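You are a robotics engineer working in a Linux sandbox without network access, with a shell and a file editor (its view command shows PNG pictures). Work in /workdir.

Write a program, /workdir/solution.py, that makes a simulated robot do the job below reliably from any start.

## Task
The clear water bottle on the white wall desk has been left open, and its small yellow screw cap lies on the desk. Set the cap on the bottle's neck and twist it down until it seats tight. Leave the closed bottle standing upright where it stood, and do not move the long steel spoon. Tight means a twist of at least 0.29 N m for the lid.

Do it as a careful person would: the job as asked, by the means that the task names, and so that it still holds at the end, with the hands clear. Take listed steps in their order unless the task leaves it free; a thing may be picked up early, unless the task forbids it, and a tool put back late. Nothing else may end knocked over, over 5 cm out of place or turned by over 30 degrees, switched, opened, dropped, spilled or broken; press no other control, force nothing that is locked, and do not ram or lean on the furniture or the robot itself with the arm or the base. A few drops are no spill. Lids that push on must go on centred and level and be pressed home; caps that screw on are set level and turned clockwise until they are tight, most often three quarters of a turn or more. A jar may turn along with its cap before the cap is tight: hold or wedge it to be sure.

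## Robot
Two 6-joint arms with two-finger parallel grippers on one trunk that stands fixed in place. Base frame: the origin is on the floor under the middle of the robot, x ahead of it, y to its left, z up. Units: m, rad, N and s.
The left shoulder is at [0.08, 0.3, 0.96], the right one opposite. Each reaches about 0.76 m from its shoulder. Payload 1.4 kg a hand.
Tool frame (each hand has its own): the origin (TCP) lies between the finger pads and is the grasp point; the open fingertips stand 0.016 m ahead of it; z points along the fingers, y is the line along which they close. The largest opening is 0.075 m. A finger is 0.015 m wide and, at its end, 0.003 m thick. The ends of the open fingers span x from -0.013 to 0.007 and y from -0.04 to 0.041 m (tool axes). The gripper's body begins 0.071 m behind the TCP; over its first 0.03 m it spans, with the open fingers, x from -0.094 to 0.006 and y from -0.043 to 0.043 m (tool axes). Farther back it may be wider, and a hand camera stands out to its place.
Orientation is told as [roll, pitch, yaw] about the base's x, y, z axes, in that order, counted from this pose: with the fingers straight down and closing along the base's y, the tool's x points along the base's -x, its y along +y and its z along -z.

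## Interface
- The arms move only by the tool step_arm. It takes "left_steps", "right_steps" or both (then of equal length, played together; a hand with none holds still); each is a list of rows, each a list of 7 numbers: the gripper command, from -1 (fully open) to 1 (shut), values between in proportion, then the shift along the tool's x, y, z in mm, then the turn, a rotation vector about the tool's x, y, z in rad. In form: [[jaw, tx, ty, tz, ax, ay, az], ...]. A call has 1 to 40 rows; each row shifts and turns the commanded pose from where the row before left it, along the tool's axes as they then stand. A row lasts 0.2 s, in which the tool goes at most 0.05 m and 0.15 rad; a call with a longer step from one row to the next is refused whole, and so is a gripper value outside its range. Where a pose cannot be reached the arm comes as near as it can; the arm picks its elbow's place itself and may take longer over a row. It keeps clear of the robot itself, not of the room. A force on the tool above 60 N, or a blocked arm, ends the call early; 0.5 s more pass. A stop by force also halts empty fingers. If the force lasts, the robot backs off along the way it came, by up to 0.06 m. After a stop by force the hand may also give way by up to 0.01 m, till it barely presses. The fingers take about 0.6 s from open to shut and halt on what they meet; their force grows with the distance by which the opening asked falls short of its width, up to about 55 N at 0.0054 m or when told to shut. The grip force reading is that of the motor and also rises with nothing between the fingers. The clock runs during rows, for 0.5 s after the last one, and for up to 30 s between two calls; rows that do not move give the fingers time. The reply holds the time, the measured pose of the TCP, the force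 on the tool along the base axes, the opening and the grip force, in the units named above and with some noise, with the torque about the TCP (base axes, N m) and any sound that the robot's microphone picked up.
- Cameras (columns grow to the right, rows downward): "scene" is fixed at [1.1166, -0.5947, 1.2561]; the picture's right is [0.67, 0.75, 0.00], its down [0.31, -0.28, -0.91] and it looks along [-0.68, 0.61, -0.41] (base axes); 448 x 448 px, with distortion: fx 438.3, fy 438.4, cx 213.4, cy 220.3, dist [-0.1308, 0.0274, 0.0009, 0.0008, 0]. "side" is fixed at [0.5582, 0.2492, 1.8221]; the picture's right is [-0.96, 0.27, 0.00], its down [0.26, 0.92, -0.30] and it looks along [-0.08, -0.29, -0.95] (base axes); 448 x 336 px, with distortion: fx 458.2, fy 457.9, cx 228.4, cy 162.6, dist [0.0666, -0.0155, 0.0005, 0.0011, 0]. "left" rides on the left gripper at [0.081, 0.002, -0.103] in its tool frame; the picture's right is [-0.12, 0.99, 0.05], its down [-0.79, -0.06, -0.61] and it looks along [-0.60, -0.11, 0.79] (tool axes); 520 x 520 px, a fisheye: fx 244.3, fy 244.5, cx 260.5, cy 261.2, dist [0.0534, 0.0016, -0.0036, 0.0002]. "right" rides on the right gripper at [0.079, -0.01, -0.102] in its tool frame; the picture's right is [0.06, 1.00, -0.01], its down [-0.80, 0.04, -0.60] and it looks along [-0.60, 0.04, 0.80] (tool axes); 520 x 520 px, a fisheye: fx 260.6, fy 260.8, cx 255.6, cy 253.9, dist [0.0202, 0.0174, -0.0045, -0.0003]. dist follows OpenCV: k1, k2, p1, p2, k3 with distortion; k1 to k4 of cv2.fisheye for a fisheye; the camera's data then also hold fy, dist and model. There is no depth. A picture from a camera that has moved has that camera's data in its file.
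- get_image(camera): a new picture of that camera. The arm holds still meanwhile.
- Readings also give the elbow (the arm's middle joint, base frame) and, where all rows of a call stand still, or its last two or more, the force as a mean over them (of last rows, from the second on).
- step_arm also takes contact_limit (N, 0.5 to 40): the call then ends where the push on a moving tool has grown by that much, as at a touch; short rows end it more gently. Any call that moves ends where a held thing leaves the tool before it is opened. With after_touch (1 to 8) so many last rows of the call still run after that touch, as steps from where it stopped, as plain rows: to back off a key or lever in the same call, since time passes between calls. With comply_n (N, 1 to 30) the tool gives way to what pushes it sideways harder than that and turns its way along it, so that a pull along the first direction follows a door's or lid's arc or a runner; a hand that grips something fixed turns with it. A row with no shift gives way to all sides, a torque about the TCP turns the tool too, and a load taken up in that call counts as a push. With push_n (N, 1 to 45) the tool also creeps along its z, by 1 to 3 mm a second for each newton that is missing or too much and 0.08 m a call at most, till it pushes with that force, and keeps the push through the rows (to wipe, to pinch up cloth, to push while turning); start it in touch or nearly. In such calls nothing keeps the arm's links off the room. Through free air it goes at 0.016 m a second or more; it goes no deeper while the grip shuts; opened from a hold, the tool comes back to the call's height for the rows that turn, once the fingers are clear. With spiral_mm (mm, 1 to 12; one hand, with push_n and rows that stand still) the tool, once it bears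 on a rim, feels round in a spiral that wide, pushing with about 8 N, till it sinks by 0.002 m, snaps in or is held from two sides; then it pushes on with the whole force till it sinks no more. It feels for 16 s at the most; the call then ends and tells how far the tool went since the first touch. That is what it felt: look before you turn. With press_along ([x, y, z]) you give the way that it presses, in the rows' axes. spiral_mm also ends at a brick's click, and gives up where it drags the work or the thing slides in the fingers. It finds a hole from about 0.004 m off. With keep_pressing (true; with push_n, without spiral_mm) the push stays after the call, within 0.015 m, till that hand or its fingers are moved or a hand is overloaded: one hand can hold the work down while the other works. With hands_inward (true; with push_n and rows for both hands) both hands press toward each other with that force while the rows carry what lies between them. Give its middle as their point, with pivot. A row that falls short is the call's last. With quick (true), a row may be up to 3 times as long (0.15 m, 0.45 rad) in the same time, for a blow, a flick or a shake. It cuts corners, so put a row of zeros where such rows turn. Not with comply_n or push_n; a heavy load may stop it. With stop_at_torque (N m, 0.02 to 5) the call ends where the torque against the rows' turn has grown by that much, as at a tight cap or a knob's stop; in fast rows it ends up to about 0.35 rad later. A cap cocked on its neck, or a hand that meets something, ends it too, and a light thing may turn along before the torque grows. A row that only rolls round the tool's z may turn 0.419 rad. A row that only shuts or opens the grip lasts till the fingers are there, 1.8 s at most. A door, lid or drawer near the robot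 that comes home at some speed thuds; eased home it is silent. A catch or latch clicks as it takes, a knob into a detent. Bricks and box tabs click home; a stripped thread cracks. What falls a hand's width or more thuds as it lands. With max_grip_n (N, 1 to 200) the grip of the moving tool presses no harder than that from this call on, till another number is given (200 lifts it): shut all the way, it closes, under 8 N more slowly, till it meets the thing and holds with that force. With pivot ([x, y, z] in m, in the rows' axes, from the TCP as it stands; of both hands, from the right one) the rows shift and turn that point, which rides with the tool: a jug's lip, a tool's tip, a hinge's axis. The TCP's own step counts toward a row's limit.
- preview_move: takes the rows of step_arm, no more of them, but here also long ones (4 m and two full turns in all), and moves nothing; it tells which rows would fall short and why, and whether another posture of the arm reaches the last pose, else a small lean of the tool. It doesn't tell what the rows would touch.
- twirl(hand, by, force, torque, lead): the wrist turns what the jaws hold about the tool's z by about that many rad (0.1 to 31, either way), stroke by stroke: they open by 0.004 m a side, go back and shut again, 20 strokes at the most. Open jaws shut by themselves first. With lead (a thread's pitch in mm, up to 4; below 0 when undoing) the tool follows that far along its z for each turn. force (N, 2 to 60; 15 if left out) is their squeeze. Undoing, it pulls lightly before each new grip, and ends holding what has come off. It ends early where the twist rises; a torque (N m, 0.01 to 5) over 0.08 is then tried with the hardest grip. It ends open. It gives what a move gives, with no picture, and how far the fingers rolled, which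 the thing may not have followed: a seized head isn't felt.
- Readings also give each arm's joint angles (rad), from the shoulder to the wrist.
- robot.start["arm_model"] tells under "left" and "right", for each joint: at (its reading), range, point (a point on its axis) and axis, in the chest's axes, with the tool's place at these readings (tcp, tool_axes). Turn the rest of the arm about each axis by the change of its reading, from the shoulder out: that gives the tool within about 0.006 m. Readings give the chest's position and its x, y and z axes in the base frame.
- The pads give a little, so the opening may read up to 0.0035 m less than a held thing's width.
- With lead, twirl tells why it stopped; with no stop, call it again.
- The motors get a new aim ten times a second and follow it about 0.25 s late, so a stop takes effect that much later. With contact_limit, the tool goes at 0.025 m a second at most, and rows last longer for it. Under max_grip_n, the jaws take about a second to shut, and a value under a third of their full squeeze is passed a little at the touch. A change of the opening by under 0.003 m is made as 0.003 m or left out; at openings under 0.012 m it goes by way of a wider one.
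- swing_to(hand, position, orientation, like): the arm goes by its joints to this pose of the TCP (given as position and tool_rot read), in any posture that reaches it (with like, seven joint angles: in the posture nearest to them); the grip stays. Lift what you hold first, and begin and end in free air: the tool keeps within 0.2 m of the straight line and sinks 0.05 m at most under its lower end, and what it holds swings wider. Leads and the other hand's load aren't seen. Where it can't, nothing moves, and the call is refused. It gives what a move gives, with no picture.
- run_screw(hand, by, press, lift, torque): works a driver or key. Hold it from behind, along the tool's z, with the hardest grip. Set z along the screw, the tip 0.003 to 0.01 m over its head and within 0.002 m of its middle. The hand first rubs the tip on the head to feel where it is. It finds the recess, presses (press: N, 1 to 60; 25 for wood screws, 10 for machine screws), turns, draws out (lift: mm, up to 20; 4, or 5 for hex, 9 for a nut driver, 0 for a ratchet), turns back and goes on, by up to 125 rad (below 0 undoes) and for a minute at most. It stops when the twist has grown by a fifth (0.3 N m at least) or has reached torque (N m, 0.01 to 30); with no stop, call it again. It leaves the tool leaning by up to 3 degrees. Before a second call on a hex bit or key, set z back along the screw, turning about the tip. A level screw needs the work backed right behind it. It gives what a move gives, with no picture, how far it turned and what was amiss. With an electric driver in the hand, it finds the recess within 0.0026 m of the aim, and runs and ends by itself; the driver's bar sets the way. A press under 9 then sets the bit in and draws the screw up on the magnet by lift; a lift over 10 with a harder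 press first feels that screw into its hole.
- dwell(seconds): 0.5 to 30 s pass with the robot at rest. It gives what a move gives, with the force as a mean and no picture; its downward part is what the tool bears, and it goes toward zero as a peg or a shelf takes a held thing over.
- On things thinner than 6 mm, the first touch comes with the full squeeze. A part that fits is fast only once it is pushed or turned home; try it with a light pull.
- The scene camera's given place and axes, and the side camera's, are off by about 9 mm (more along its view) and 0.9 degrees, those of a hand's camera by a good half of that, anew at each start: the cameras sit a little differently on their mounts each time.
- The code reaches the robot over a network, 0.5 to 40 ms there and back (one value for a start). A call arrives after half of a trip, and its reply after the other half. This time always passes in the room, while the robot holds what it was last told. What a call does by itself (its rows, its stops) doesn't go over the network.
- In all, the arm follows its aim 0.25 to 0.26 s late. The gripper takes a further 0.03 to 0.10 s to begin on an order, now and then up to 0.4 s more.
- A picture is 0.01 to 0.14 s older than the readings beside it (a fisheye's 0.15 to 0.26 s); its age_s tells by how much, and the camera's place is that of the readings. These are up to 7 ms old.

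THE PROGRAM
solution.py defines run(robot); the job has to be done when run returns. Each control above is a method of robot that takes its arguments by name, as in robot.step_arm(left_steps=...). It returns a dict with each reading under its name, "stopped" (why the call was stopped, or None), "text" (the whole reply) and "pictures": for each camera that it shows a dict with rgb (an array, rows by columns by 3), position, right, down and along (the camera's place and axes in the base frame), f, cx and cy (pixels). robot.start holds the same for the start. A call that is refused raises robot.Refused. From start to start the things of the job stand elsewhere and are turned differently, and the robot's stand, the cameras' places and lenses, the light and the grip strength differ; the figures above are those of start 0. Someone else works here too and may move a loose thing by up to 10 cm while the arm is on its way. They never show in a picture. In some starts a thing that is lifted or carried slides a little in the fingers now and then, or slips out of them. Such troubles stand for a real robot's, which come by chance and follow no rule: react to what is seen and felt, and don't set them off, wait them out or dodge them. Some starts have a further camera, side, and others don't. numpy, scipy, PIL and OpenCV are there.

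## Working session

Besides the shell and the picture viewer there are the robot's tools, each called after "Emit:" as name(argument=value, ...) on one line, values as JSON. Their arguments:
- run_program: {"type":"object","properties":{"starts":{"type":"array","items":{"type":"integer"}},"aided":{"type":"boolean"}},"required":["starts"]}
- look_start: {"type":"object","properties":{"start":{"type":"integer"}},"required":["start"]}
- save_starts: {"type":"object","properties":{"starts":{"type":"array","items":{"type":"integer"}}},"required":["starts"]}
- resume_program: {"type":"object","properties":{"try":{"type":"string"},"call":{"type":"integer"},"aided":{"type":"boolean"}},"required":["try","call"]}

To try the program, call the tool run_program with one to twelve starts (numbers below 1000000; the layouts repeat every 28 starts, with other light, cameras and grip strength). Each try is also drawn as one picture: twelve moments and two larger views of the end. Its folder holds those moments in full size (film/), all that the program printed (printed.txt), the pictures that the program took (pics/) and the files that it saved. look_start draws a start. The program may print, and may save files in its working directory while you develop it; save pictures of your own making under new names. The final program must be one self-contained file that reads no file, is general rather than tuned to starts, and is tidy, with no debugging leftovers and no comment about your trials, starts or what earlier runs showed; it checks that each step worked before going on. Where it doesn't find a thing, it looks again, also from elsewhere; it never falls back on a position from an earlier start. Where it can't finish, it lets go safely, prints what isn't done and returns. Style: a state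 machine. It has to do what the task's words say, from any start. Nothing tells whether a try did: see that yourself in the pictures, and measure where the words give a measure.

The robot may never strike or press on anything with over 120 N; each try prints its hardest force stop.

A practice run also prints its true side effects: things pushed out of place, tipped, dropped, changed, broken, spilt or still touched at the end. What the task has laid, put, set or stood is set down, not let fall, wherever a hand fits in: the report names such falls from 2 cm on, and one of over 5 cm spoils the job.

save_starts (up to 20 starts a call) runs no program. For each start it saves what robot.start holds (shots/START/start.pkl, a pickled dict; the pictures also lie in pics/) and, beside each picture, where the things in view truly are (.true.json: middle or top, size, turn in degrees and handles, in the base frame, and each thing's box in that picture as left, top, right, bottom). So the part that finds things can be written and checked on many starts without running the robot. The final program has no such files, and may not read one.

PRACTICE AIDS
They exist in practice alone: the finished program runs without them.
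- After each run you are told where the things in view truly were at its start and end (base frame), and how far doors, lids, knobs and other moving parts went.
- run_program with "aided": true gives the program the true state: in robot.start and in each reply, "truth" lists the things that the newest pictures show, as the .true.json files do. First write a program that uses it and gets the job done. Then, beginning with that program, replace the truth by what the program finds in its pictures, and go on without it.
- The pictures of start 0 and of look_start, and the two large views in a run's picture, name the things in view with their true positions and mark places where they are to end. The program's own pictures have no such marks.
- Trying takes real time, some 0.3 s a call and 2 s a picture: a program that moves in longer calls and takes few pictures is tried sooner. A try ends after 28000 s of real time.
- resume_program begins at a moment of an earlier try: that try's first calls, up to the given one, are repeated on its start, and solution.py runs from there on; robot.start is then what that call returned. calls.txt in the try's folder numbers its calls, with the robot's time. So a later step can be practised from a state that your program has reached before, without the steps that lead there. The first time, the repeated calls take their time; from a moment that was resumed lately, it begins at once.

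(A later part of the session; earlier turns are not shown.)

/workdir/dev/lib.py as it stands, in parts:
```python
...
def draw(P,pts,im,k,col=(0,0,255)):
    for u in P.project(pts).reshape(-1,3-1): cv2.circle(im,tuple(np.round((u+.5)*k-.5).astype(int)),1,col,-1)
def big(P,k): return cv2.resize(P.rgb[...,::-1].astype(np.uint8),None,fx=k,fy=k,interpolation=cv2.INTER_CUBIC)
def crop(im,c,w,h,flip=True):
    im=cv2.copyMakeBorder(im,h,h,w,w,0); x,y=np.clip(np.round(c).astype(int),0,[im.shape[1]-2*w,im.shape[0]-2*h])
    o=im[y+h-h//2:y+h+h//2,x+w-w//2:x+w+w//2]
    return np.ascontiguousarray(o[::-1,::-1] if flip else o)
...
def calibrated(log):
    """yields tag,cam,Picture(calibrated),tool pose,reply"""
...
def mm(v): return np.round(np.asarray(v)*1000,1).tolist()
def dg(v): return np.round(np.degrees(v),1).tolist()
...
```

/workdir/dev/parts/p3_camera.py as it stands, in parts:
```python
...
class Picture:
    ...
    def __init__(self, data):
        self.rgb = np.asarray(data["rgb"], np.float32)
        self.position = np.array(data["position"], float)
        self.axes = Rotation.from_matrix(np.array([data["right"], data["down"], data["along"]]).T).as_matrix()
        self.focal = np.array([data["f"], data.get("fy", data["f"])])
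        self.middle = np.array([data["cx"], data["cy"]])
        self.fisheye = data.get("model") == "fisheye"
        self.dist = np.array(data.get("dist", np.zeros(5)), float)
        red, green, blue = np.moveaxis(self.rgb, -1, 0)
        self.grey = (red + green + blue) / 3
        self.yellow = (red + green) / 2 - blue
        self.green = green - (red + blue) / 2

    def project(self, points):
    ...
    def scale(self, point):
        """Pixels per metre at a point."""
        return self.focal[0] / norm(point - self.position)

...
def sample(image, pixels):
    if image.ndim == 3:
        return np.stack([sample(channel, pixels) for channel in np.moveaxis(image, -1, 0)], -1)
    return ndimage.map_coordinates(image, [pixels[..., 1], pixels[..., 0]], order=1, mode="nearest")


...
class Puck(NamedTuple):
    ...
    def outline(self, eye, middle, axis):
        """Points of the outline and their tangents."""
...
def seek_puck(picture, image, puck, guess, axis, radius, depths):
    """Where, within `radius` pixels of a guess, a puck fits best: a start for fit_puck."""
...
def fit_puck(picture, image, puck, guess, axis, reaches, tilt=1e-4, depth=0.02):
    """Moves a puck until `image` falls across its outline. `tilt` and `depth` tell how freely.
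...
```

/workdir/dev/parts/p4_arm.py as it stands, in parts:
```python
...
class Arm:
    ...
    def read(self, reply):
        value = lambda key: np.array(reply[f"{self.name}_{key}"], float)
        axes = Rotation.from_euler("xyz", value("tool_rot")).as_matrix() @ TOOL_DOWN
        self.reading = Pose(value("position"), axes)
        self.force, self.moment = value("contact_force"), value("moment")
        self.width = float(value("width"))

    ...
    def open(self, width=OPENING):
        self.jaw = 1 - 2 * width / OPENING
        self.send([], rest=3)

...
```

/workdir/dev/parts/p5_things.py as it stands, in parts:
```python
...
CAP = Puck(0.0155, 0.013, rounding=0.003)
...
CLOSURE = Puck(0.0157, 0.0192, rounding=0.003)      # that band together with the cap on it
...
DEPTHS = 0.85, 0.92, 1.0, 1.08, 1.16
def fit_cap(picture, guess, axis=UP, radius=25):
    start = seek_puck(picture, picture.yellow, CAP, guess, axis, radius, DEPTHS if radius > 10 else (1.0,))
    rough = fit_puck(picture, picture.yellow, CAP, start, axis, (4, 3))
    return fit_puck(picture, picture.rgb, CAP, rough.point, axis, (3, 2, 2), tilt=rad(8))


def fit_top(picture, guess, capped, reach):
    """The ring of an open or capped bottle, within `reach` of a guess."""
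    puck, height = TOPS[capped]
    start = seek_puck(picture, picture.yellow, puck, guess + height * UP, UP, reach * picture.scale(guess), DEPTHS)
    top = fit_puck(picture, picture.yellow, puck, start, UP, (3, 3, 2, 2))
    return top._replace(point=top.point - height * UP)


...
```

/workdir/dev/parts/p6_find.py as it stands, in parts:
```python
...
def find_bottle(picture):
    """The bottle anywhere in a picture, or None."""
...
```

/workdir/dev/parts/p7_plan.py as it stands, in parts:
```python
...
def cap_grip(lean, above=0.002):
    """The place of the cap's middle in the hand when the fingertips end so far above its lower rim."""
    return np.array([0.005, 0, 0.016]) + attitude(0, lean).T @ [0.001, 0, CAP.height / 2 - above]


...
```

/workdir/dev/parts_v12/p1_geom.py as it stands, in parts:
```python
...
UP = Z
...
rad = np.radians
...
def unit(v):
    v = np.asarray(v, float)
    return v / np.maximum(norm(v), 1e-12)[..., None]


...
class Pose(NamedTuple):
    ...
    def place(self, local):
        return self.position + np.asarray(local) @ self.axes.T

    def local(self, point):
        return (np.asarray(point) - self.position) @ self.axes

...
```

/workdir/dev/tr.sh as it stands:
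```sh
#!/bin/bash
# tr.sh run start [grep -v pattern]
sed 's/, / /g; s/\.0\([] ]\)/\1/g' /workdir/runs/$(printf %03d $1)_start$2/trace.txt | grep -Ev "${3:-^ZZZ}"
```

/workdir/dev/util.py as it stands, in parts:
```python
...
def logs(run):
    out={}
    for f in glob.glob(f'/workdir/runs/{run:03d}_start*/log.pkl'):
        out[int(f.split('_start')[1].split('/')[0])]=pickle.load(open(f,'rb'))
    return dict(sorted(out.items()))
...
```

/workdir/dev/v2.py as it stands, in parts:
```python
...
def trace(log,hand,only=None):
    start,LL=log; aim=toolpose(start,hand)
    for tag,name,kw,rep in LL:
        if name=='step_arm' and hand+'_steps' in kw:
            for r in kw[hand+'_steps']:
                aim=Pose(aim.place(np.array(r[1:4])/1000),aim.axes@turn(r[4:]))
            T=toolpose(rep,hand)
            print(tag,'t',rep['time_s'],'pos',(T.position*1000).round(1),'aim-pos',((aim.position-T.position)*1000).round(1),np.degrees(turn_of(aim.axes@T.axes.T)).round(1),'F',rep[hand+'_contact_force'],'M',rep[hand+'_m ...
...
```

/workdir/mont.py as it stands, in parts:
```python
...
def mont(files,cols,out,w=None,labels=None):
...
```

Emit:
run_program(starts=[7,23,3,24], aided=true)

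```text
start 7: the program ran to its end; ended at 509 s after 347 calls; force stops 0; side effects: none; picture: runs/014_start7/film.png
truly, at the start (base frame, m): water bottle middle [0.579, 0.096, 0.844], turned -77.0 degrees; long spoon middle [0.766, -0.108, 0.74], turned 30.0 degrees; lid middle [0.638, 0.046, 0.744], turned -50.0 degrees
truly, at the end (base frame, m): water bottle middle [0.579, 0.095, 0.844], turned -81.0 degrees; long spoon middle [0.766, -0.108, 0.74], turned 30.0 degrees; lid middle [0.579, 0.095, 0.948], turned -7.0 degrees
truly, parts that move: cardboard box left flap turns from -90 (shut) to 60 (open) degrees: 20.4 at the start, 20.4 to 20.4 on the way, 20.4 at the end; hamper lid turns from 0 (shut) to 60 (open) degrees: -0 at the start, -0 to -0 on the way, -0 at the end
Trouble: the cap is not where it was
Done: the bottle is closed tight where it stood.

start 23: the program ran to its end; ended at 491 s after 329 calls; force stops 0; side effects: none; picture: runs/014_start23/film.png
truly, at the start (base frame, m): water bottle middle [0.733, 0.126, 0.847], turned 29.0 degrees; long spoon middle [0.796, -0.081, 0.743], turned 33.0 degrees; lid middle [0.662, 0.067, 0.747], turned -47.0 degrees
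truly, at the end (base frame, m): water bottle middle [0.732, 0.127, 0.847], turned 29.0 degrees; long spoon middle [0.796, -0.081, 0.743], turned 33.0 degrees; lid middle [0.732, 0.127, 0.951], turned 20.0 degrees
truly, parts that move: hamper lid turns from 0 (shut) to 60 (open) degrees: -0 at the start, -0 to -0 on the way, -0 at the end; cardboard box left flap turns from -90 (shut) to 60 (open) degrees: 58.8 at the start, 58.8 to 58.8 on the way, 58.8 at the end
Trouble: the left arm was stopped: stopped in row 6 (left hand): the held thing left the tool; the commanded pose is now the measured one
Done: the bottle is closed tight where it stood.

start 3: the program ran to its end; ended at 317 s after 253 calls; force stops 0; side effects: none; picture: runs/014_start3/film.png
truly, at the start (base frame, m): water bottle middle [0.553, 0.21, 0.84], turned -153.0 degrees; long spoon middle [0.742, -0.057, 0.735], turned 34.0 degrees; lid middle [0.603, 0.087, 0.74], turned -46.0 degrees
truly, at the end (base frame, m): water bottle middle [0.551, 0.212, 0.84], turned -153.0 degrees; long spoon middle [0.742, -0.057, 0.735], turned 34.0 degrees; lid middle [0.551, 0.212, 0.943], turned -24.0 degrees
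truly, parts that move: cardboard box left flap turns from -90 (shut) to 60 (open) degrees: 33.6 at the start, 33.6 to 33.6 on the way, 33.6 at the end; hamper lid turns from 0 (shut) to 60 (open) degrees: -0 at the start, -0 to -0 on the way, -0 at the end
Done: the bottle is closed tight where it stood.

start 24: the program ran to its end; ended at 303 s after 239 calls; force stops 0; side effects: none; picture: runs/014_start24/film.png
truly, at the start (base frame, m): water bottle middle [0.488, -0.135, 0.848], turned -40.0 degrees; long spoon middle [0.487, -0.551, 0.743], turned -9.0 degrees; lid middle [0.483, -0.351, 0.748], turned -89.0 degrees; earthenware pot middle [0.51, -0.69, 0.779], turned -117.0 degrees; clear tub middle [0.715, -0.571, 0.759], turned -76.0 degrees
truly, at the end (base frame, m): water bottle middle [0.489, -0.132, 0.848], turned -40.0 degrees; long spoon middle [0.487, -0.551, 0.743], turned -9.0 degrees; lid middle [0.489, -0.132, 0.951], turned 52.0 degrees
truly, parts that move: cardboard box left flap turns from -90 (shut) to 60 (open) degrees: 10.1 at the start, 10.1 to 10.1 on the way, 10.1 at the end; hamper lid turns from 0 (shut) to 60 (open) degrees: -0 at the start, -0 to -0 on the way, -0 at the end
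Done: the bottle is closed tight where it stood.
```

```bash
cd /workdir; for s in 7 23; do echo == $s; dev/tr.sh 14 $s '^  cap|^    |^  ring|regrip|^twist|^  body' | cut -c1-210; done
```

```text
== 7
rise
survey
 sight left 0 [588 87.7 927.8] 0.72 False None
 sight right 0 [615.8 108.6 944.4] 0.65 False [55.7 -57.8 -191.8]
 sight left 1 [582.8 100.3 928.2] 0.8 False [55.9 -49.8 -192.6]
 sight left 2 [589.6 87.6 930.8] 0.66 False None
study
  bottle [-3.5 -6.8 5.8] 0.78 [1.8 1.9] False T: b[579 96 844] t0 y-77 | lid[59 -50 -192.5] t0 y-50.0
plan
 plan [582.8 97.3 934.9] ([638.6 43.4 742.7] 36.0) [-30 90 0] 45.0
shift_bottle
carry [-30 90 0] 34.0
  miss [-0.7 -1.3 0.7]
  width 0.0262
  short 10.1 2.5 [-4.1 1.7 7.6] [0.8 1.7 0.1] T: b[571 100 851] t2 y-77 | lid[67 -54 -199.5] t0 y-50.0
  short 8.6 4.3 [-0.5 0.9 9.2] [0.6 1 0.1] T: b[576 99 853] t2 y-77 | lid[62 -53 -201.5] t0 y-50.0
  short 3.4 5.8 [4.4 -1.9 14.7] [0 -0.5 -0] T: b[583 95 858] t0 y-77 | lid[55 -49 -206.5] t0 y-50.0
  lifted T: b[583 95 858] t0 y-77 | lid[55 -49 -206.5] t0 y-50.0
  short -3.3 5.8 [3 -0.5 21.5] [-0.3 -1.1 -0] T: b[549 187 866] t1 y-77 | lid[89 -141 -214.5] t0 y-50.0
  lifted T: b[549 187 866] t1 y-77 | lid[89 -141 -214.5] t0 y-50.0
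  down [-0.8 0.8 -1.5] [ 2.3 -1.6  1. ] T: b[546 189 845] t1 y-78 | lid[92 -143 -193.5] t0 y-50.0
study
  bottle [-1.6 1.8 2.3] 0.78 [-0.1 0] False T: b[547 189 844] t0 y-78 | lid[91 -143 -192.5] t0 y-50.0
plan
 plan [550.2 189.9 935.3] ([644.6 50.1 741.9] 24.0) [0 0 0] 42.0
pick_cap
  miss [1 -0 0.3]
  width 0.0307
  held [1.3 0.1 0.9] T: b[547 189 844] t0 y-78 | lid[29 -141 -130.5] t1 y-50.0
seat_cap
  bottle [-7.9 -2.8 9.8] 0.5 [0.5 -5.5] False T: b[547 189 844] t0 y-78 | lid[-23 23 76.5] t1 y-94.0
  gauge [2 1.6 35.9] T: b[547 189 844] t0 y-78 | lid[1 2 37.5] t1 y-93.0
  gauge [0.1 -0.8 23.2] T: b[547 189 844] t0 y-78 | lid[0 -1 24.5] t1 y-93.0
  gauge [-0.1 -0 12.3] T: b[547 189 845] t0 y-78 | lid[1 0 13.5] t0 y-93.0
hold_bottle
  miss [2 -5.1 -0.4]
  miss [1.2 3.7 -0.1]
  miss [0.9 3.5 -0.1]
  miss [0.6 1.4 0.1]
  width 0.0592 T: b[548 188 845] t0 y-78 | lid[0 1 13.5] t0 y-93.0
  twist 5 16 8 15 9 16 11 10 7 3 | 24.5 [-0.6 0.3 0.5] 0.0307 T: b[548 188 844] t0 y-78 | lid[0 0 14.5] t0 y-118.0
  miss [0.3 -1.5 1.1]
  twist 10 9 7 9 8 13 11 17 15 16 12 12 9 15 10 10 9 14 18 22 9 6 | 79 [-1.7 1.4 0.6] 0.0304 T: b[549 187 845] t0 y-78 | lid[0 0 12.5] t0 y-172.0
  miss [0.7 -2.9 2.2]
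  miss [-0.9 0.4 -0.4]
  twist 6 10 13 10 11 10 8 19 9 10 9 10 8 10 12 7 17 12 8 11 11 11 | 133.1 [-1.3 1.3 0.4] 0.0304 T: b[549 187 845] t0 y-78 | lid[1 0 12.5] t0 y134.0
  miss [-0.5 -3.9 1.7]
  miss [-2.6 0.1 -0.6]
  miss [1.4 -2.3 0.1]
  twist 2 9 8 7 9 8 18 7 20 7 17 10 4 11 -2 14 5 10 13 9 7 10 | 187.4 [-1.8 1.3 0.5] 0.0304 T: b[550 186 845] t1 y-78 | lid[2 1 11.5] t1 y82.0
  miss [0 -1.8 0.1]
  twist 0 9 10 13 17 8 20 12 14 12 11 13 15 13 12 8 17 7 7 12 7 3 | 242.1 [-1.9 1.9 0.5] 0.0304 T: b[550 186 845] t1 y-78 | lid[2 1 11.5] t1 y29.0
  miss [0.3 -1.8 1.8]
  twist 10 7 12 9 19 14 12 14 15 13 14 12 15 30 59 | 278.3 [-1 1.5 -0.3] 0.0304 T: b[551 186 845] t1 y-79 | lid[2 1 10.5] t1 y-5.0
let_go
study
  bottle [4 -1.8 -4.9] 0.84 [1.3 -0.5] False T: b[549 185 844] t0 y-79 | lid[0 0 11.5] t0 y-5.0
plan
 plan [558.9 184.2 933.1] ([642.1 46.9 743.2] 36.0) [0 0 0] 45.0
pick_cap
TROUBLE the cap is not where it was T: b[549 185 844] t0 y-79 | lid[0 0 11.5] t0 y-5.0
recover
survey
 sight left 0 [561.3 185.5 935.8] 0.78 True None
 sight right 0 [581.3 170 915.5] 0.55 True None
 sight left 1 [554.8 193.3 940] 0.83 True None
 sight left 2 [562.7 183.1 935.5] 0.69 True None
study
  bottle [3.1 -8.8 -5.9] 0.8 [-0.9 -0.1] True T: b[549 185 844] t0 y-79 | lid[0 0 11.5] t0 y-5.0
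plan
 plan [556 184.2 933] None [0 0 0] 38.0
resume
  bottle [-8.3 -3 2.2] 0.59 [1.8 0.8] True T: b[549 185 844] t0 y-79 | lid[0 0 11.5] t0 y-5.0
hold_bottle
  miss [1.8 -1 -0.4]
  width 0.0592 T: b[550 184 844] t0 y-79 | lid[0 0 11.5] t0 y-5.0
reach_cap
  miss [-0.1 0.4 0.6]
  twist 35 64 | 280.9 [0.9 1.4 -0.4] 0.0307 T: b[550 184 845] t0 y-80 | lid[1 0 10.5] t0 y-7.0
let_go
study
  bottle [4.8 0.5 -0.5] 0.81 [-0.6 0.3] True T: b[550 184 844] t0 y-80 | lid[0 0 11.5] t0 y-6.0
plan
put_back
carry [31.1 -89.8 0.7] 36.0
  miss [-1.1 0.6 -0.4]
  width 0.0307
  short 9.3 2.5 [-6.2 1.1 8.4] [0.4 1.8 0.1] T: b[541 185 851] t2 y-81 | lid[3 0 11.5] t2 y-6.0
  short 3.5 4.3 [-2.4 1.2 14.4] [0.3 0.8 0.1] T: b[546 185 857] t1 y-81 | lid[1 -1 10.5] t1 y-6.0
  lifted T: b[546 185 857] t1 y-81 | lid[1 -1 10.5] t1 y-6.0
  short -0.2 4.3 [-1.4 0.5 18.1] [-0.1 0.3 -0.2] T: b[579 96 861] t0 y-81 | lid[0 1 10.5] t0 y-7.0
  lifted T: b[579 96 861] t0 y-81 | lid[0 1 10.5] t0 y-7.0
  down [-1.2 -0.7 0.5] [-1.9  0.3 -0.3] T: b[579 95 844] t0 y-81 | lid[0 0 11.5] t0 y-7.0
study
  bottle [-0.2 3.7 -2.5] 0.83 [1.1 -0.3] True T: b[579 95 844] t0 y-81 | lid[0 0 11.5] t0 y-7.0
plan
leave
== 23
rise
survey
 sight left 0 [761.7 118.3 967.9] 0.64 False [-70.6 -60.3 -190.8]
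 sight left 1 [741 114.8 960] 0.67 False [-70.9 -61.2 -191.9]
 sight left 2 [760.5 127.4 957] 0.55 False [-69.7 -59.5 -191.5]
study
  bottle [6.7 8.1 5.7] 0.79 [-3.8 1.3] False T: b[733 126 847] t0 y29 | lid[-71 -59 -192.5] t0 y-47.0
plan
 plan [741.9 124.9 958.5] ([671.4 64.6 766.9] 36.0) [-170 80 0] 45.0
shift_bottle
carry [-170 80 0] 64.0
  miss [0.5 1.5 -0.9]
  width 0.0255
  short 12.8 2.5 [0.1 0 5.1] [0.4 0.7 0.1] T: b[727 127 848] t1 y28 | lid[-65 -60 -193.5] t0 y-47.0
  short 11.8 3.5 [-1.6 0.2 6] [0.4 1.4 -0.2] T: b[724 127 848] t2 y28 | lid[-62 -60 -193.5] t0 y-47.0
  short 2.7 4.5 [1 -0.1 15.3] [0.1 -0 -0.2] T: b[729 126 857] t1 y28 | lid[-67 -59 -202.5] t0 y-47.0
  lifted T: b[729 126 857] t1 y28 | lid[-67 -59 -202.5] t0 y-47.0
TROUBLE the left arm was stopped: stopped in row 6 (left hand): the held thing left the tool; the commanded pose is now the measured one T: b[715 133 847] t0 y29 | lid[-53 -66 -192.5] t0 y-47.0
recover
survey
 sight left 0 [721.8 136.2 946.2] 0.68 False [-56.1 -64.3 -191.2]
 sight left 1 [718.7 123.9 933.5] 0.69 False [-52.4 -67.2 -193.3]
 sight left 2 [725.6 141.4 930.6] 0.55 False [-53.9 -63.1 -191.6]
study
  bottle [5 8 24.8] 0.83 [-0.5 0.1] False T: b[715 133 847] t0 y29 | lid[-53 -66 -192.5] t0 y-47.0
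plan
 plan [723 132.1 957.4] ([670.5 66 765.1] 36.0) [-150 80 0] 45.0
shift_bottle
carry [-150 80 0] 58.0
  miss [-0.4 -0.2 0.3]
  width 0.0259
  short 13.1 2.5 [0 0.5 4.6] [0.4 1.3 0.1] T: b[706 135 847] t1 y29 | lid[-44 -68 -192.5] t0 y-47.0
  short 12.5 3.7 [-2.1 0.9 5.1] [0.3 1.5 -0.1] T: b[703 135 848] t1 y29 | lid[-41 -68 -193.5] t0 y-47.0
  short 8.1 4.8 [-0.9 0.2 9.7] [0.1 0.8 -0.2] T: b[705 134 851] t1 y29 | lid[-43 -67 -196.5] t0 y-47.0
  lifted T: b[710 133 861] t1 y29 | lid[-48 -66 -206.5] t0 y-47.0
  short -7.4 5.5 [4.4 -0.9 26] [-0.1 -1.8 -0.2] T: b[568 216 867] t2 y31 | lid[94 -149 -212.5] t0 y-47.0
  short -4.3 4.7 [2.3 -0.6 22.6] [-0 -1.1 -0.1] T: b[565 217 864] t1 y31 | lid[97 -150 -209.5] t0 y-47.0
  short -1.7 4.2 [0.8 0 19.9] [0.1 -0.6 -0] T: b[562 217 862] t1 y31 | lid[100 -150 -207.5] t0 y-47.0
  lifted T: b[562 217 862] t1 y31 | lid[100 -150 -207.5] t0 y-47.0
  down [-0.4 -0.2 -0.5] [-0.4  0.3  3.3] T: b[564 217 848] t1 y31 | lid[98 -150 -193.5] t0 y-47.0
study
  bottle [-4.3 1.3 -9.7] 0.74 [0.7 -0.9] False T: b[566 216 847] t0 y31 | lid[96 -149 -192.5] t0 y-47.0
plan
 plan [569.8 211.3 948.1] ([667.7 61.7 755.7] 0.0) [0 0 0] 38.0
pick_cap
  miss [-3.3 3.2 1.7]
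  miss [0.1 1.9 -0.8]
  width 0.0303
  held [1 -0 0.4] T: b[566 216 847] t0 y31 | lid[49 -128 -124.5] t0 y-47.0
seat_cap
  bottle [-4.9 4.2 -1.2] 0.59 [0.3 -2.8] False T: b[566 216 847] t0 y31 | lid[-20 18 78.5] t1 y-69.0
  gauge [1.8 1.3 31.8] T: b[566 216 847] t0 y31 | lid[1 2 32.5] t2 y-69.0
  gauge [-0.3 0.6 22.8] T: b[566 216 847] t0 y31 | lid[-1 1 23.5] t2 y-69.0
  gauge [0.6 -0.6 12.7] T: b[565 216 848] t2 y31 | lid[3 1 13.5] t2 y-69.0
hold_bottle
  miss [0.7 1.1 -0.9]
  width 0.0596 T: b[565 216 848] t1 y31 | lid[3 1 13.5] t2 y-69.0
  twist 11 12 2 16 11 16 17 8 8 10 | 24.6 [1 -0.5 -2.7] 0.0303 T: b[566 215 848] t1 y31 | lid[2 1 13.5] t1 y-94.0
  miss [-0.8 -1.9 -2.6]
  miss [1.6 0.2 -0.2]
  twist 3 5 13 9 4 8 9 15 16 6 9 9 12 15 16 7 11 10 6 4 9 20 | 78.6 [2.6 1.5 -4.2] 0.0303 T: b[567 214 848] t2 y31 | lid[3 0 12.5] t2 y-149.0
  miss [-2.4 -3.1 -2.7]
  miss [2 0.6 1.5]
  twist 6 10 4 10 15 8 6 10 8 10 6 11 4 15 10 6 12 13 11 16 12 14 | 133.4 [2.1 1 -4.1] 0.0307 T: b[567 213 847] t1 y30 | lid[2 -1 12.5] t1 y155.0
  miss [-1.8 -2.7 -3.7]
  miss [2.2 0.1 0.7]
  twist 5 8 7 12 11 11 17 12 11 8 9 14 10 10 11 7 12 16 14 8 5 2 | 187.5 [1.8 1.9 -3.4] 0.0307 T: b[568 213 847] t1 y30 | lid[2 -1 12.5] t1 y101.0
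  miss [-2.6 -2.6 -3]
  miss [1.8 1.2 1.2]
  twist 4 5 8 3 8 10 15 16 10 12 10 9 8 9 17 9 12 9 11 6 12 11 | 242 [1.9 0.7 -4] 0.0307 T: b[569 212 847] t1 y30 | lid[1 -1 11.5] t1 y47.0
  miss [-1.7 -2.4 -3]
  miss [0.9 -0.6 -0.9]
  twist 6 11 13 3 4 6 16 12 7 12 26 56 | 270.1 [2.3 0.7 -1.4] 0.0303 T: b[570 210 847] t1 y29 | lid[2 0 11.5] t1 y19.0
let_go
study
  bottle [6.6 -1 -6.3] 0.76 [0.8 -0.2] True T: b[569 211 847] t0 y29 | lid[0 0 11.5] t0 y20.0
plan
put_back
carry [157.3 -83.7 12] 64.0
  miss [-0.2 0.9 -0.3]
  width 0.0307
  short 13.1 2.5 [-4.4 1.6 4.6] [0.4 2.3 0.1] T: b[558 211 849] t3 y29 | lid[5 0 11.5] t3 y20.0
  short 4.7 3.9 [-1.3 0.2 13.2] [0.2 1.1 -0] T: b[563 209 858] t2 y29 | lid[3 1 10.5] t2 y20.0
  short 0.6 4.4 [0.6 0.2 17.4] [0.1 0.4 0] T: b[566 210 861] t1 y29 | lid[2 0 11.5] t1 y20.0
  lifted T: b[566 210 861] t1 y29 | lid[2 0 11.5] t1 y20.0
  short -5.5 4.4 [3.2 1.4 23.6] [-0 -0.8 -0.3] T: b[732 129 863] t0 y28 | lid[0 -1 11.5] t0 y19.0
  short -0.3 4 [1.1 1.4 18.3] [0.1 -0 -0.2] T: b[729 129 858] t1 y29 | lid[1 -1 11.5] t1 y19.0
  lifted T: b[729 129 858] t1 y29 | lid[1 -1 11.5] t1 y19.0
  down [1.6 -1.2 3] [ 1.2 -0.7  0.6] T: b[733 127 847] t0 y29 | lid[0 1 11.5] t0 y19.0
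study
  bottle [1.6 3 -0.2] 0.81 [-1.9 1.3] True T: b[732 127 847] t0 y29 | lid[0 0 11.5] t0 y20.0
plan
leave
```

```bash
cd /workdir && for s in 3 24; do echo == $s; dev/tr.sh 14 $s '^  cap|^    |^  ring|regrip|^twist|^  body|sight|miss|short|lifted' | cut -c1-190; done; grep -h shares runs/014*/trace.txt | cut -c1-80; grep -h -A9 '^hold_bottle' runs/014*/trace.txt | grep 'body\|miss' | cut -c1-60 | paste - - - | head -20
```

```text
== 3
rise
survey
study
  bottle [-4.3 2.4 -2.9] 0.7 [-3.2 -0.7] False T: b[553 210 840] t0 y-153 | lid[50 -123 -192.5] t0 y-46.0
plan
 plan [553.5 205.8 939] ([597.8 82 745.6] 48.0) [0 0 0] 45.0
pick_cap
  width 0.0306
  held [-8.3 1.5 14.8] T: b[553 210 840] t0 y-153 | lid[-7 -149 -134.5] t0 y-46.0
seat_cap
  bottle [-4 16.1 20] 0.64 [-3.7 -0.6] False T: b[553 210 840] t0 y-153 | lid[-41 30 78.5] t2 y-114.0
  gauge [0.3 3 33.6] T: b[553 210 840] t0 y-153 | lid[0 3 33.5] t2 y-114.0
  gauge [-0.5 1.6 23.1] T: b[553 210 840] t0 y-153 | lid[-1 2 23.5] t2 y-114.0
  gauge [0.7 1.1 23] T: b[553 210 840] t0 y-153 | lid[0 1 22.5] t2 y-114.0
  gauge [0.4 0.5 22.8] T: b[553 210 840] t0 y-153 | lid[0 1 22.5] t2 y-114.0
  gauge [0.1 -0.2 13.1] T: b[552 211 840] t1 y-153 | lid[2 0 14.5] t1 y-114.0
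hold_bottle
  width 0.0607 T: b[552 211 840] t1 y-153 | lid[2 0 14.5] t1 y-114.0
  twist 11 7 12 5 13 11 8 13 13 14 | 24.8 [-0.7 -0.6 -2.7] 0.0306 T: b[551 211 840] t1 y-153 | lid[2 0 13.5] t1 y-138.0
  twist 8 2 8 11 4 7 7 9 11 4 19 17 10 20 19 13 9 17 18 8 12 4 | 80.1 [0.4 -1.4 -5.3] 0.0306 T: b[551 211 840] t0 y-153 | lid[1 0 12.5] t0 y167.0
  twist 8 5 13 9 12 15 3 7 14 9 11 8 10 12 11 9 13 13 12 10 8 8 | 134.4 [1.7 1.1 -5.3] 0.0306 T: b[551 212 840] t0 y-153 | lid[0 -1 12.5] t0 y113.0
  twist 12 9 9 8 8 6 7 12 8 10 15 12 15 12 8 14 9 8 13 14 17 16 | 189.2 [0.1 0.2 -5.8] 0.0307 T: b[550 212 840] t0 y-152 | lid[0 0 11.5] t1 y60.0
  twist 7 13 11 8 4 8 14 5 11 7 10 16 15 4 4 14 7 9 5 14 12 10 | 243.2 [1.7 0.8 -5.6] 0.0307 T: b[550 212 840] t1 y-152 | lid[-1 0 11.5] t1 y7.0
  twist 9 4 15 12 15 17 20 25 20 16 21 31 45 75 | 276.2 [3.1 1.7 -2.9] 0.0307 T: b[551 212 840] t0 y-154 | lid[0 0 10.5] t0 y-25.0
let_go
study
  bottle [2.5 -3.3 -3] 0.74 [-0.2 0] True T: b[551 212 840] t0 y-153 | lid[0 0 10.5] t0 y-24.0
plan
leave
== 24
rise
survey
study
  bottle [-7.1 1.1 5.6] 0.56 [0 0.7] False T: b[488 -135 848] t0 y-40 | lid[-5 -216 -192.5] t0 y-89.0
plan
 plan [483.7 -138.7 939.2] ([475.2 -358.1 747.2] 0.0) [0 0 0] 38.0
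pick_cap
  width 0.0304
  held [0.5 0.5 -0.1] T: b[488 -135 848] t0 y-40 | lid[-61 -207 -123.5] t0 y-88.0
seat_cap
  bottle [7.7 1.8 -3.2] 0.75 [0.3 -1.3] False T: b[488 -135 848] t0 y-40 | lid[-29 -24 80.5] t2 y-39.0
  gauge [-10.6 -10 40.4] T: b[488 -135 848] t0 y-40 | lid[-10 -9 40.5] t1 y-39.0
  gauge [-0.8 0.5 23.5] T: b[488 -135 848] t0 y-40 | lid[0 1 23.5] t1 y-39.0
  gauge [-0.4 -0.3 13.2] T: b[487 -135 848] t1 y-40 | lid[1 2 13.5] t1 y-38.0
hold_bottle
  width 0.0594 T: b[488 -134 848] t0 y-40 | lid[0 1 13.5] t0 y-38.0
  twist 11 17 10 13 11 10 10 10 4 9 6 6 | 30.1 [1.4 -0.5 -0.4] 0.0304 T: b[488 -134 848] t1 y-40 | lid[1 1 13.5] t0 y-68.0
  twist 14 8 9 4 7 11 8 6 5 5 13 7 10 6 10 10 11 7 6 10 14 15 | 85.6 [-0.6 -0.7 -1] 0.0304 T: b[488 -133 848] t0 y-40 | lid[1 -1 12.5] t1 y-122.0
  twist 2 17 9 6 7 3 13 1 9 9 2 8 9 7 8 9 9 7 12 8 13 | 139 [1.6 -0.8 -0.8] 0.0307 T: b[489 -133 848] t0 y-40 | lid[0 0 12.5] t0 y-176.0
  twist 17 14 12 11 8 9 9 8 9 7 8 10 11 10 10 9 6 9 12 9 6 | 192.7 [1.7 -3.5 -0.9] 0.031 T: b[489 -133 848] t0 y-40 | lid[0 1 11.5] t0 y131.0
  twist 13 8 14 11 7 10 15 7 4 10 11 6 9 8 2 8 12 7 7 8 3 4 | 248.6 [1 -2 -0.9] 0.0307 T: b[489 -133 848] t0 y-40 | lid[0 0 10.5] t0 y75.0
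  twist 7 9 6 12 13 14 12 13 16 53 | 272.6 [0.5 -0.2 -0.8] 0.0307 T: b[489 -132 848] t0 y-40 | lid[0 0 10.5] t0 y51.0
let_go
study
  bottle [-2 -3.4 -1.5] 0.55 [0.9 0.9] True T: b[489 -132 848] t0 y-40 | lid[0 0 10.5] t0 y52.0
plan
leave
    shares 0.99 1.0 0.81 0.86 [0.1, 1.9] [2.5, 1.7]
    shares 0.96 0.97 0.84 0.85 [0.3, 2.0] [0.3, 0.8]
    shares 0.82 0.84 0.81 0.89 [1.0, 1.8] [1.2, 1.0]
    shares 0.97 0.96 0.89 0.95 [1.5, 3.5] [1.2, -0.3]
    shares 0.92 0.84 0.84 1.0 [1.4, 3.7] [-0.7, 1.5]
    shares 0.88 0.97 0.79 0.81 [1.2, 2.7] [1.5, 0.3]
    shares 0.75 0.96 0.82 0.97 [1.2, -0.8] [-0.6, -2.0]
    shares 0.79 0.99 0.84 1.0 [1.3, -0.8] [1.0, -0.3]
    shares 0.71 0.97 0.81 0.93 [0.7, -0.7] [0.3, -1.1]
    shares 0.74 0.97 0.84 0.95 [0.9, -0.9] [0.7, -0.6]
    shares 0.82 0.89 0.81 1.0 [0.6, -0.6] [-0.1, 0.1]
    shares 0.93 0.97 0.85 0.79 [-0.6, 0.5] [-2.4, -1.5]
    shares 0.74 0.97 0.76 0.81 [-3.3, 3.3] [2.1, 3.4]
    shares 0.97 0.81 0.77 0.89 [0.5, 0.1] [1.3, 3.1]
  body [-5.4, 5.2, 9.8] 0.77 [-0.9, 0.8]	  body [-5.3, 1.7, 0.7] 0.73 [-0.9, 0.8]	  body [-2.0, -2.4, -1.8] 0.54 [0.7, -0.6]
  body [-4.4, 0.4, -4.0] 0.55 [0.2, -0.2]	  miss [0.7, 1.1, -0.9]	  body [-1.8, -0.0, -0.1] 0.84 [-0.9, 1.0]
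  body [-0.2, 0.8, -1.0] 0.82 [0.3, 0.3]	  body [-2.4, -0.8, 2.1] 0.65 [-0.9, -0.8]	  body [-8.0, 1.6, 10.9] 0.6 [0.2, 2.0]
  miss [1.3, 2.6, 0.6]	  body [-5.2, 2.8, 4.0] 0.56 [0.9, 0.8]	  miss [-0.3, 3.0, 0.1]
  body [-6.1, 5.5, 0.0] 0.83 [-0.4, -0.9]	  body [0.3, 0.9, -2.2] 0.76 [-0.2, 0.2]	  body [-5.1, -2.0, 10.1] 0.63 [0.9, -0.7]
  body [-0.2, -0.1, -3.0] 0.66 [0.3, -0.3]	  miss [1.7, 0.6, -0.1]	  body [-1.3, -0.2, 3.4] 0.74 [0.3, -0.3]
  body [-10.4, 1.0, 9.2] 0.73 [0.0, 0.0]	  body [-5.4, 1.5, 0.2] 0.58 [0.8, -0.8]	  body [-12.6, -5.5, 6.3] 0.49 [4.0, -3.9]
  miss [2.0, -5.1, -0.4]	  body [-8.4, 3.7, -0.8] 0.54 [0.3, -0.3]	  miss [1.2, 3.7, -0.1]
  body [-4.3, 1.9, 2.1] 0.8 [-1.2, -0.8]	  body [-3.7, 1.4, 1.5] 0.77 [-0.5, 0.5]	  body [-2.7, -0.4, 0.1] 0.59 [0.3, -0.3]
  body [-9.2, -1.8, 7.0] 0.46 [0.8, -0.8]	  miss [1.8, -1.0, -0.4]	
```

View /workdir/runs/014_start23/film.png

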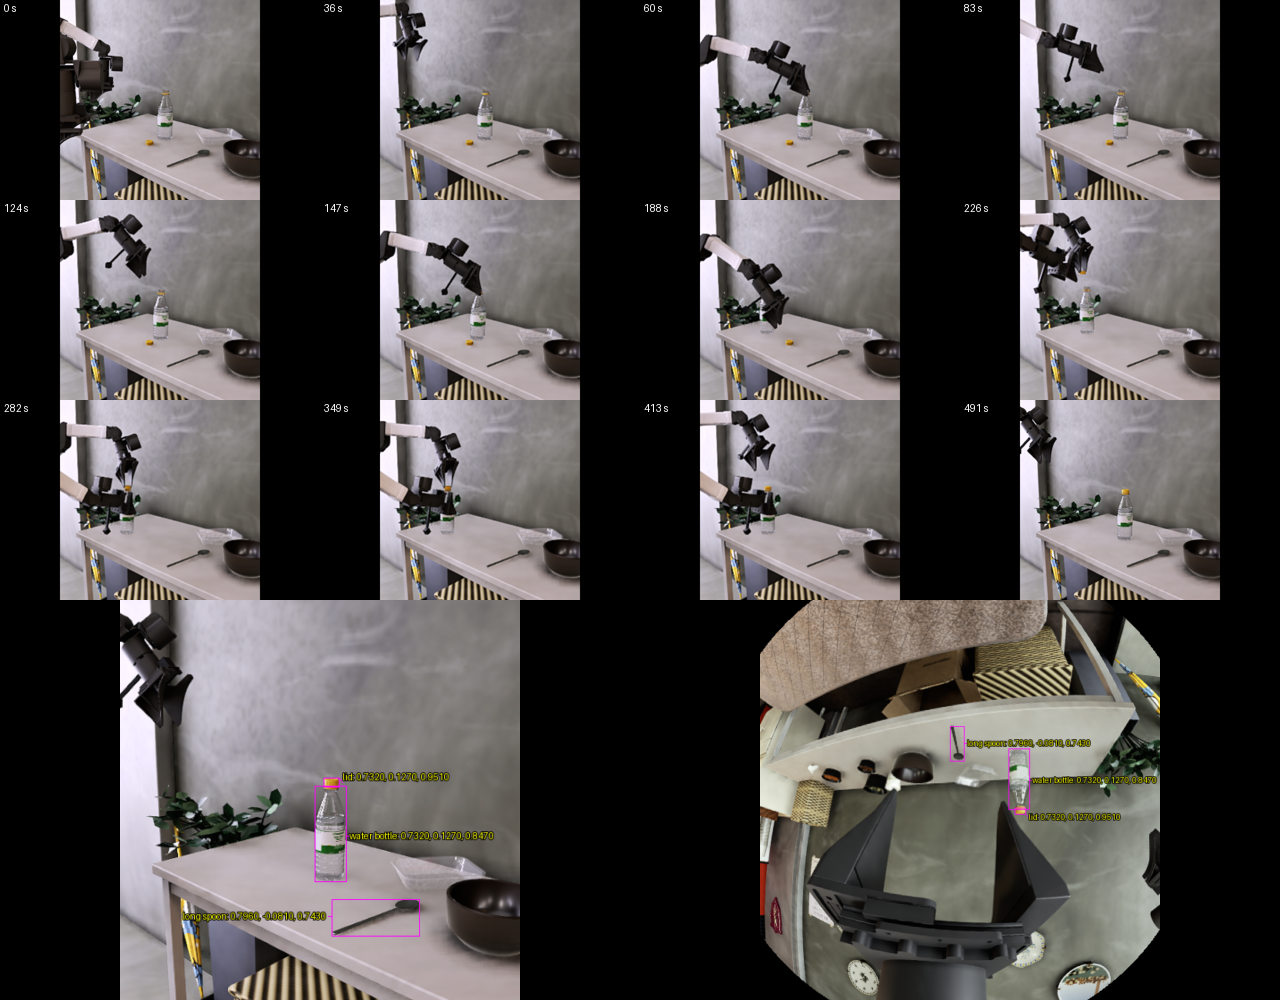

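```bash
cd /workdir/dev && cat > t30.py <<'EOF'
from lib import *
ims=[];lab=[]
L=[x for x in calibrated(logs(14)[3]) if x[0]=='pick_cap']
tag,c,P,T,rep=L[-1]; g=T.place(cap_grip(rad(45)))
f=fit_cap(P,g,radius=0.008*P.scale(g)); print(mm(T.local(f.point)-cap_grip(rad(45))),f.share,dg(f.axis[:2]))
im=big(P,4); draw(P,CAP.outline(P.position,f.point,f.axis)[0],im,4); ims.append(crop(im,P.project(g)*4,380,380)); lab.append('3 held')
L=[x for x in calibrated(logs(14)[7]) if x[0]=='hold_bottle' and x[1]=='right']
for i in (1,2,3):
    tag,c,P,T,rep=L[i]; ims.append(crop(big(P,1.5),P.project(T.place([0,0,0.03]))*1.5,380,380)); lab.append('7 hold %d'%i)
mont(ims,4,'/workdir/m1.png',labels=lab)
EOF
python t30.py; grep -A12 '^pick_cap' ../runs/014_start3/trace.txt | cut -c1-100
```

```text
[-8.4, 1.3, 14.5] 0.9315068493150684 [3.0, 0.1]
pick_cap
  cap [2.1, -6.7, -0.9] 0.99 [1.2, -0.1]
  cap [1.8, 4.8, 1.7] 0.93 [1.7, 0.3]
  cap [-0.4, 0.3, 0.9] 0.93 [0.9, -0.3]
  cap [0.1, 0.4, 0.4] 0.86 [0.2, -0.1]
  miss [-0.5, 0.8, 0.1]
  width 0.0306
  cap [14.1, 5.8, -4.3] 0.95 [6.1, 0.7]
  held [-8.3, 1.5, 14.8] T: b[553.0, 210.0, 840.0] t0 y-153.0 | lid[-7.0, -149.0, -134.5] t0 y-46.0
seat_cap
  ring [3.8, 2.1, -0.5] 0.97 0.75
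  bottle [-4.0, 16.1, 20.0] 0.64 [-3.7, -0.6] False T: b[553.0, 210.0, 840.0] t0 y-153.0 | lid[-41.0
    shares 0.75 0.96 0.82 0.97 [1.2, -0.8] [-0.6, -2.0]
```

View /workdir/m1.png

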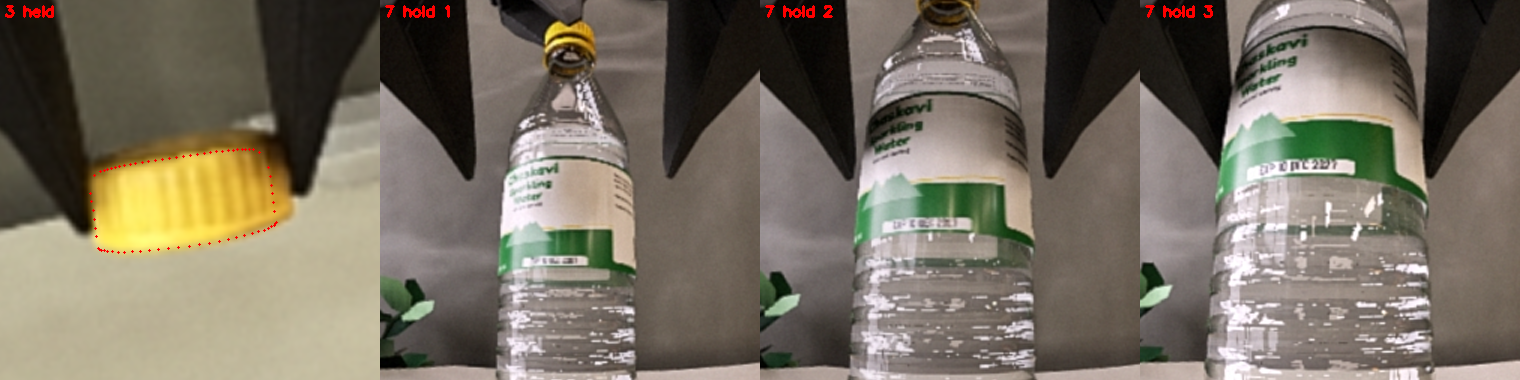

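```bash
cd /workdir/dev && cat > t31.py <<'EOF'
from lib import *
import re,sys
def fit2(picture, guess, radius, c, final):
    tint=150*picture.yellow/(picture.grey+c)
    start = seek_puck(picture, tint, CAP, guess, UP, radius, DEPTHS if radius > 10 else (1.0,))
    rough = fit_puck(picture, tint, CAP, start, UP, (4, 3))
    if final=='tint': return fit_puck(picture, tint, CAP, rough.point, UP, (3, 2, 2), tilt=rad(8))
    if final=='rgb2': return fit_puck(picture, picture.rgb, CAP, rough.point, UP, (2, 1.5, 1.5), tilt=rad(8))
    if final=='sqrt': return fit_puck(picture, 16*np.sqrt(picture.rgb+4), CAP, rough.point, UP, (3, 2, 2), tilt=rad(8))
    return fit_puck(picture, picture.rgb, CAP, rough.point, UP, (3, 2, 2), tilt=rad(8))
V=[('old',lambda P,g,r:fit_cap(P,g,radius=r))]+[('%s%d'%(f,c),lambda P,g,r,c=c,f=f:fit2(P,g,r,c,f)) for c,f in((60,'tint'),(30,'tint'),(60,'rgb'),(60,'rgb2'),(60,'sqrt'))]
print([v[0] for v in V]); A=[]
for run in map(int,sys.argv[1].split(',')):
  for s,log in logs(run).items():
    tr=open('/workdir/runs/%03d_start%d/trace.txt'%(run,s)).read()
    m=re.findall(r' plan .* (\d+\.\d)\npick_cap',tr)
    if not m: continue
    lean=rad(float(m[0])); near='right' if s%28==24 else 'left'
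    L=[x for x in calibrated(log) if x[1]==near and x[0] in('pick_cap','seat_cap')]
    i=[k for k,x in enumerate(L) if x[0]=='seat_cap'][0]
    R=[]
    for tag,c,P,T,rep in L[i-2:i+4]:
        g=T.place(cap_grip(lean)); row=[]
        for n,f in V:
            F=f(P,g,15); row.append((F.point-g)@unit(g-P.position)*1000)
        R.append(row)
    R=np.array(R); A.append(R-np.median(R))
    print(run,s,' | '.join(' '.join('%.0f'%x for x in col) for col in R.T))
A=np.concatenate(A); print('mean',A.mean(0).round(1),'sd',A.std(0).round(1))
EOF
python t31.py 11,12,14
cat > t32.py <<'EOF'
from lib import *
import sys
def covered(picture, ring, axis):
    spots = picture.project(ring + np.linspace(0.006, 0.014, 4)[:, None, None] * axis + np.linspace(-0.008, 0.008, 5)[:, None] * unit(np.cross(ring - picture.position, axis)))
    return sample(picture.yellow / (picture.grey + 60), spots)
for run in map(int,sys.argv[1].split(',')):
  for s,log in logs(run).items():
    out=[]
    for tag,c,P,T,rep in calibrated(log):
        if tag in ('study','resume','leave','survey') and T is not None:
            b=find_bottle(P)
            if b is None: continue
            v=covered(P,b.ring,b.axis)
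            out.append('%s:%s %.2f/%.2f'%(tag[:3],'C' if b.capped else 'o',np.percentile(v,25),np.median(v)))
    print(run,s,*out,sep=' | ')
EOF
python t32.py 14
```

```text
['old', 'tint60', 'tint30', 'rgb60', 'rgb260', 'sqrt60']
11 3 -2 15 13 15 14 14 | 1 -2 -4 -4 -4 -4 | 1 -0 -5 -5 -5 -5 | -2 1 -1 -0 -1 -0 | -2 1 -1 -0 -1 -1 | -1 2 -1 -0 -1 -1
11 17 2 -9 -10 -10 -10 -10 | 4 -10 -13 -13 -15 -14 | 4 -12 -13 -14 -16 -15 | 2 -9 -10 -10 -10 -10 | 2 -9 -10 -10 -10 -10 | 6 -8 -11 -10 -11 -11
12 7 -0 -2 -3 -2 -2 -2 | 2 -0 -4 -3 -4 -2 | 2 0 -6 -4 -4 -2 | -0 -2 -3 -2 -2 -2 | 0 -2 -3 -2 -2 -2 | 2 1 -2 -1 -1 -0
12 17 1 1 0 -1 -1 0 | 3 3 -3 -3 -4 -5 | 3 3 -3 -4 -6 -6 | 1 1 0 -1 -1 0 | 1 1 0 -1 -1 0 | 4 2 1 -0 -0 0
12 23 1 2 2 1 1 1 | 4 4 -3 -3 -4 -4 | 4 5 -4 -5 -5 -5 | 1 2 2 1 1 1 | 1 2 2 1 1 1 | 3 3 1 1 1 -0
14 3 1 17 14 14 14 14 | 2 2 -3 -3 -4 -4 | 2 2 -4 -4 -5 -5 | 1 1 1 0 1 1 | 1 1 1 0 1 1 | 1 2 0 -0 0 0
14 7 -0 -0 -0 -1 -1 -1 | 2 1 1 1 -1 -1 | 2 2 1 1 -1 -3 | -0 -0 -0 -1 -1 -1 | -0 -0 -0 -1 -2 -1 | 3 3 2 -1 -0 -2
14 23 -1 0 0 -0 -1 -1 | 1 -1 -2 -4 -4 -4 | 1 -2 -2 -5 -5 -4 | -1 0 0 -0 -1 -1 | -1 0 0 -0 -1 -1 | 1 0 -0 -0 -1 -1
14 24 1 -0 13 2 2 1 | 4 -1 14 12 12 12 | 4 -2 14 12 12 11 | 1 -0 13 5 3 1 | 1 -0 14 8 6 2 | 3 2 7 7 3 2
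mean [ 2.9 -0.4 -0.9  0.4  0.5  0.9] sd [6.  4.2 4.6 2.3 2.5 2.6]
14 | 3 | sur:o 0.14/0.17 | sur:o 0.16/0.21 | sur:o 0.18/0.23 | sur:o 0.16/0.18 | stu:o 0.23/0.32 | stu:C 0.59/0.68 | lea:C 0.46/0.55
14 | 7 | sur:o 0.10/0.13 | sur:o 0.22/0.31 | sur:o 0.12/0.21 | sur:o 0.06/0.10 | stu:o 0.20/0.39 | stu:o 0.17/0.37 | stu:o 0.90/1.01 | sur:C 0.74/0.87 | sur:o 0.72/0.81 | sur:o 0.53/0.67 | sur:C 0.79/0.90 | stu:o 0.89/0.98 | res:C 0.63/0.80 | stu:C 0.86/0.98 | stu:C 0.92/0.99 | lea:o 0.83/0.87 | lea:C 0.76/0.84
14 | 23 | sur:o 0.10/0.13 | sur:o 0.09/0.15 | sur:o 0.09/0.15 | stu:o 0.03/0.04 | sur:o 0.12/0.17 | sur:o 0.09/0.14 | sur:o 0.11/0.15 | stu:o 0.02/0.03 | stu:o 0.18/0.27 | stu:o 0.64/0.78 | stu:C 0.53/0.64 | lea:o 0.50/0.58
14 | 24 | sur:o 0.15/0.19 | sur:o 0.13/0.16 | sur:o 0.23/0.30 | stu:o 0.16/0.29 | stu:C 0.89/0.91 | lea:o 0.87/0.92 | lea:o 0.33/0.40
```

```bash
cd /workdir/dev && python - <<'EOF'
def sub(path, old, new):
    s=open(path).read(); assert s.count(old)==1,(path,old,s.count(old)); open(path,'w').write(s.replace(old,new))
sub('parts/p3_camera.py','''        self.green =''','''        self.tint = 150 * self.yellow / (self.grey + 60)        # yellowness that shade changes little
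        self.green =''')
sub('parts/p5_things.py','''    start = seek_puck(picture, picture.yellow, CAP, guess, axis, radius, DEPTHS if radius > 10 else (1.0,))
    rough = fit_puck(picture, picture.yellow, CAP, start, axis, (4, 3))''','''    start = seek_puck(picture, picture.tint, CAP, guess, axis, radius, DEPTHS if radius > 10 else (1.0,))
    rough = fit_puck(picture, picture.tint, CAP, start, axis, (4, 3))''')
EOF
cat > t32.py <<'EOF'
from lib import *
import sys
def filled(picture, puck, middle, axis):
    points = puck.outline(picture.position, middle, axis)[0]
    tints = sample(picture.tint, picture.project(middle + np.linspace(0.2, 0.8, 4)[:, None, None] * (points - middle)))
    return np.percentile(tints,15)/np.percentile(tints,85), np.percentile(tints,50)
for run in map(int,sys.argv[1].split(',')):
  for s,log in logs(run).items():
    out=[]
    for tag,c,P,T,rep in calibrated(log):
        if tag in ('study','resume','leave','survey') and T is not None:
            b=find_bottle(P)
            if b is None: continue
            f=fit_top(P,b.ring,True,0.02)
            tr={t['name']:t['centre'] for t in rep['truth']}
            cap='?' if 'lid' not in tr else 'C' if tr['lid'][2]>0.9 else 'o'
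            out.append('%s:%s %.2f %.0f s%.2f'%(tag[:3],cap,*filled(P,CLOSURE,f.point+0.0073*UP,UP),f.share))
    print(run,s,*out,sep=' | ')
EOF
python t32.py 14
```

```text
14 | 3 | sur:o 0.40 25 s0.45 | sur:o 0.47 38 s0.51 | sur:o 0.41 34 s0.55 | sur:? 0.51 26 s0.42 | stu:o 0.30 26 s0.51 | stu:C 0.71 92 s1.00 | lea:C 0.68 80 s1.00
14 | 7 | sur:? 0.21 28 s0.45 | sur:? 0.58 53 s0.41 | sur:o 0.32 31 s0.59 | sur:? 0.19 24 s0.52 | stu:o 0.10 21 s0.47 | stu:o 0.09 18 s0.49 | stu:C 0.70 138 s1.00 | sur:C 0.71 123 s1.00 | sur:C 0.73 114 s1.00 | sur:C 0.36 112 s0.88 | sur:C 0.77 126 s1.00 | stu:C 0.74 135 s1.00 | res:C 0.61 106 s0.66 | stu:C 0.72 134 s1.00 | stu:C 0.80 143 s1.00 | lea:C 0.76 126 s1.00 | lea:C 0.73 117 s1.00
14 | 23 | sur:? 0.32 30 s0.48 | sur:o 0.35 35 s0.45 | sur:? 0.34 41 s0.59 | stu:o 0.04 12 s0.44 | sur:? 0.40 39 s0.66 | sur:o 0.33 28 s0.51 | sur:? 0.38 31 s0.56 | stu:o 0.05 12 s0.40 | stu:o 0.08 14 s0.51 | stu:C 0.54 101 s1.00 | stu:C 0.64 91 s0.93 | lea:C 0.76 84 s1.00
14 | 24 | sur:o 0.44 34 s0.51 | sur:o 0.41 25 s0.51 | sur:o 0.26 33 s0.58 | stu:o 0.22 22 s0.51 | stu:C 0.85 134 s0.97 | lea:C 0.78 130 s0.99 | lea:C 0.47 68 s1.00
```

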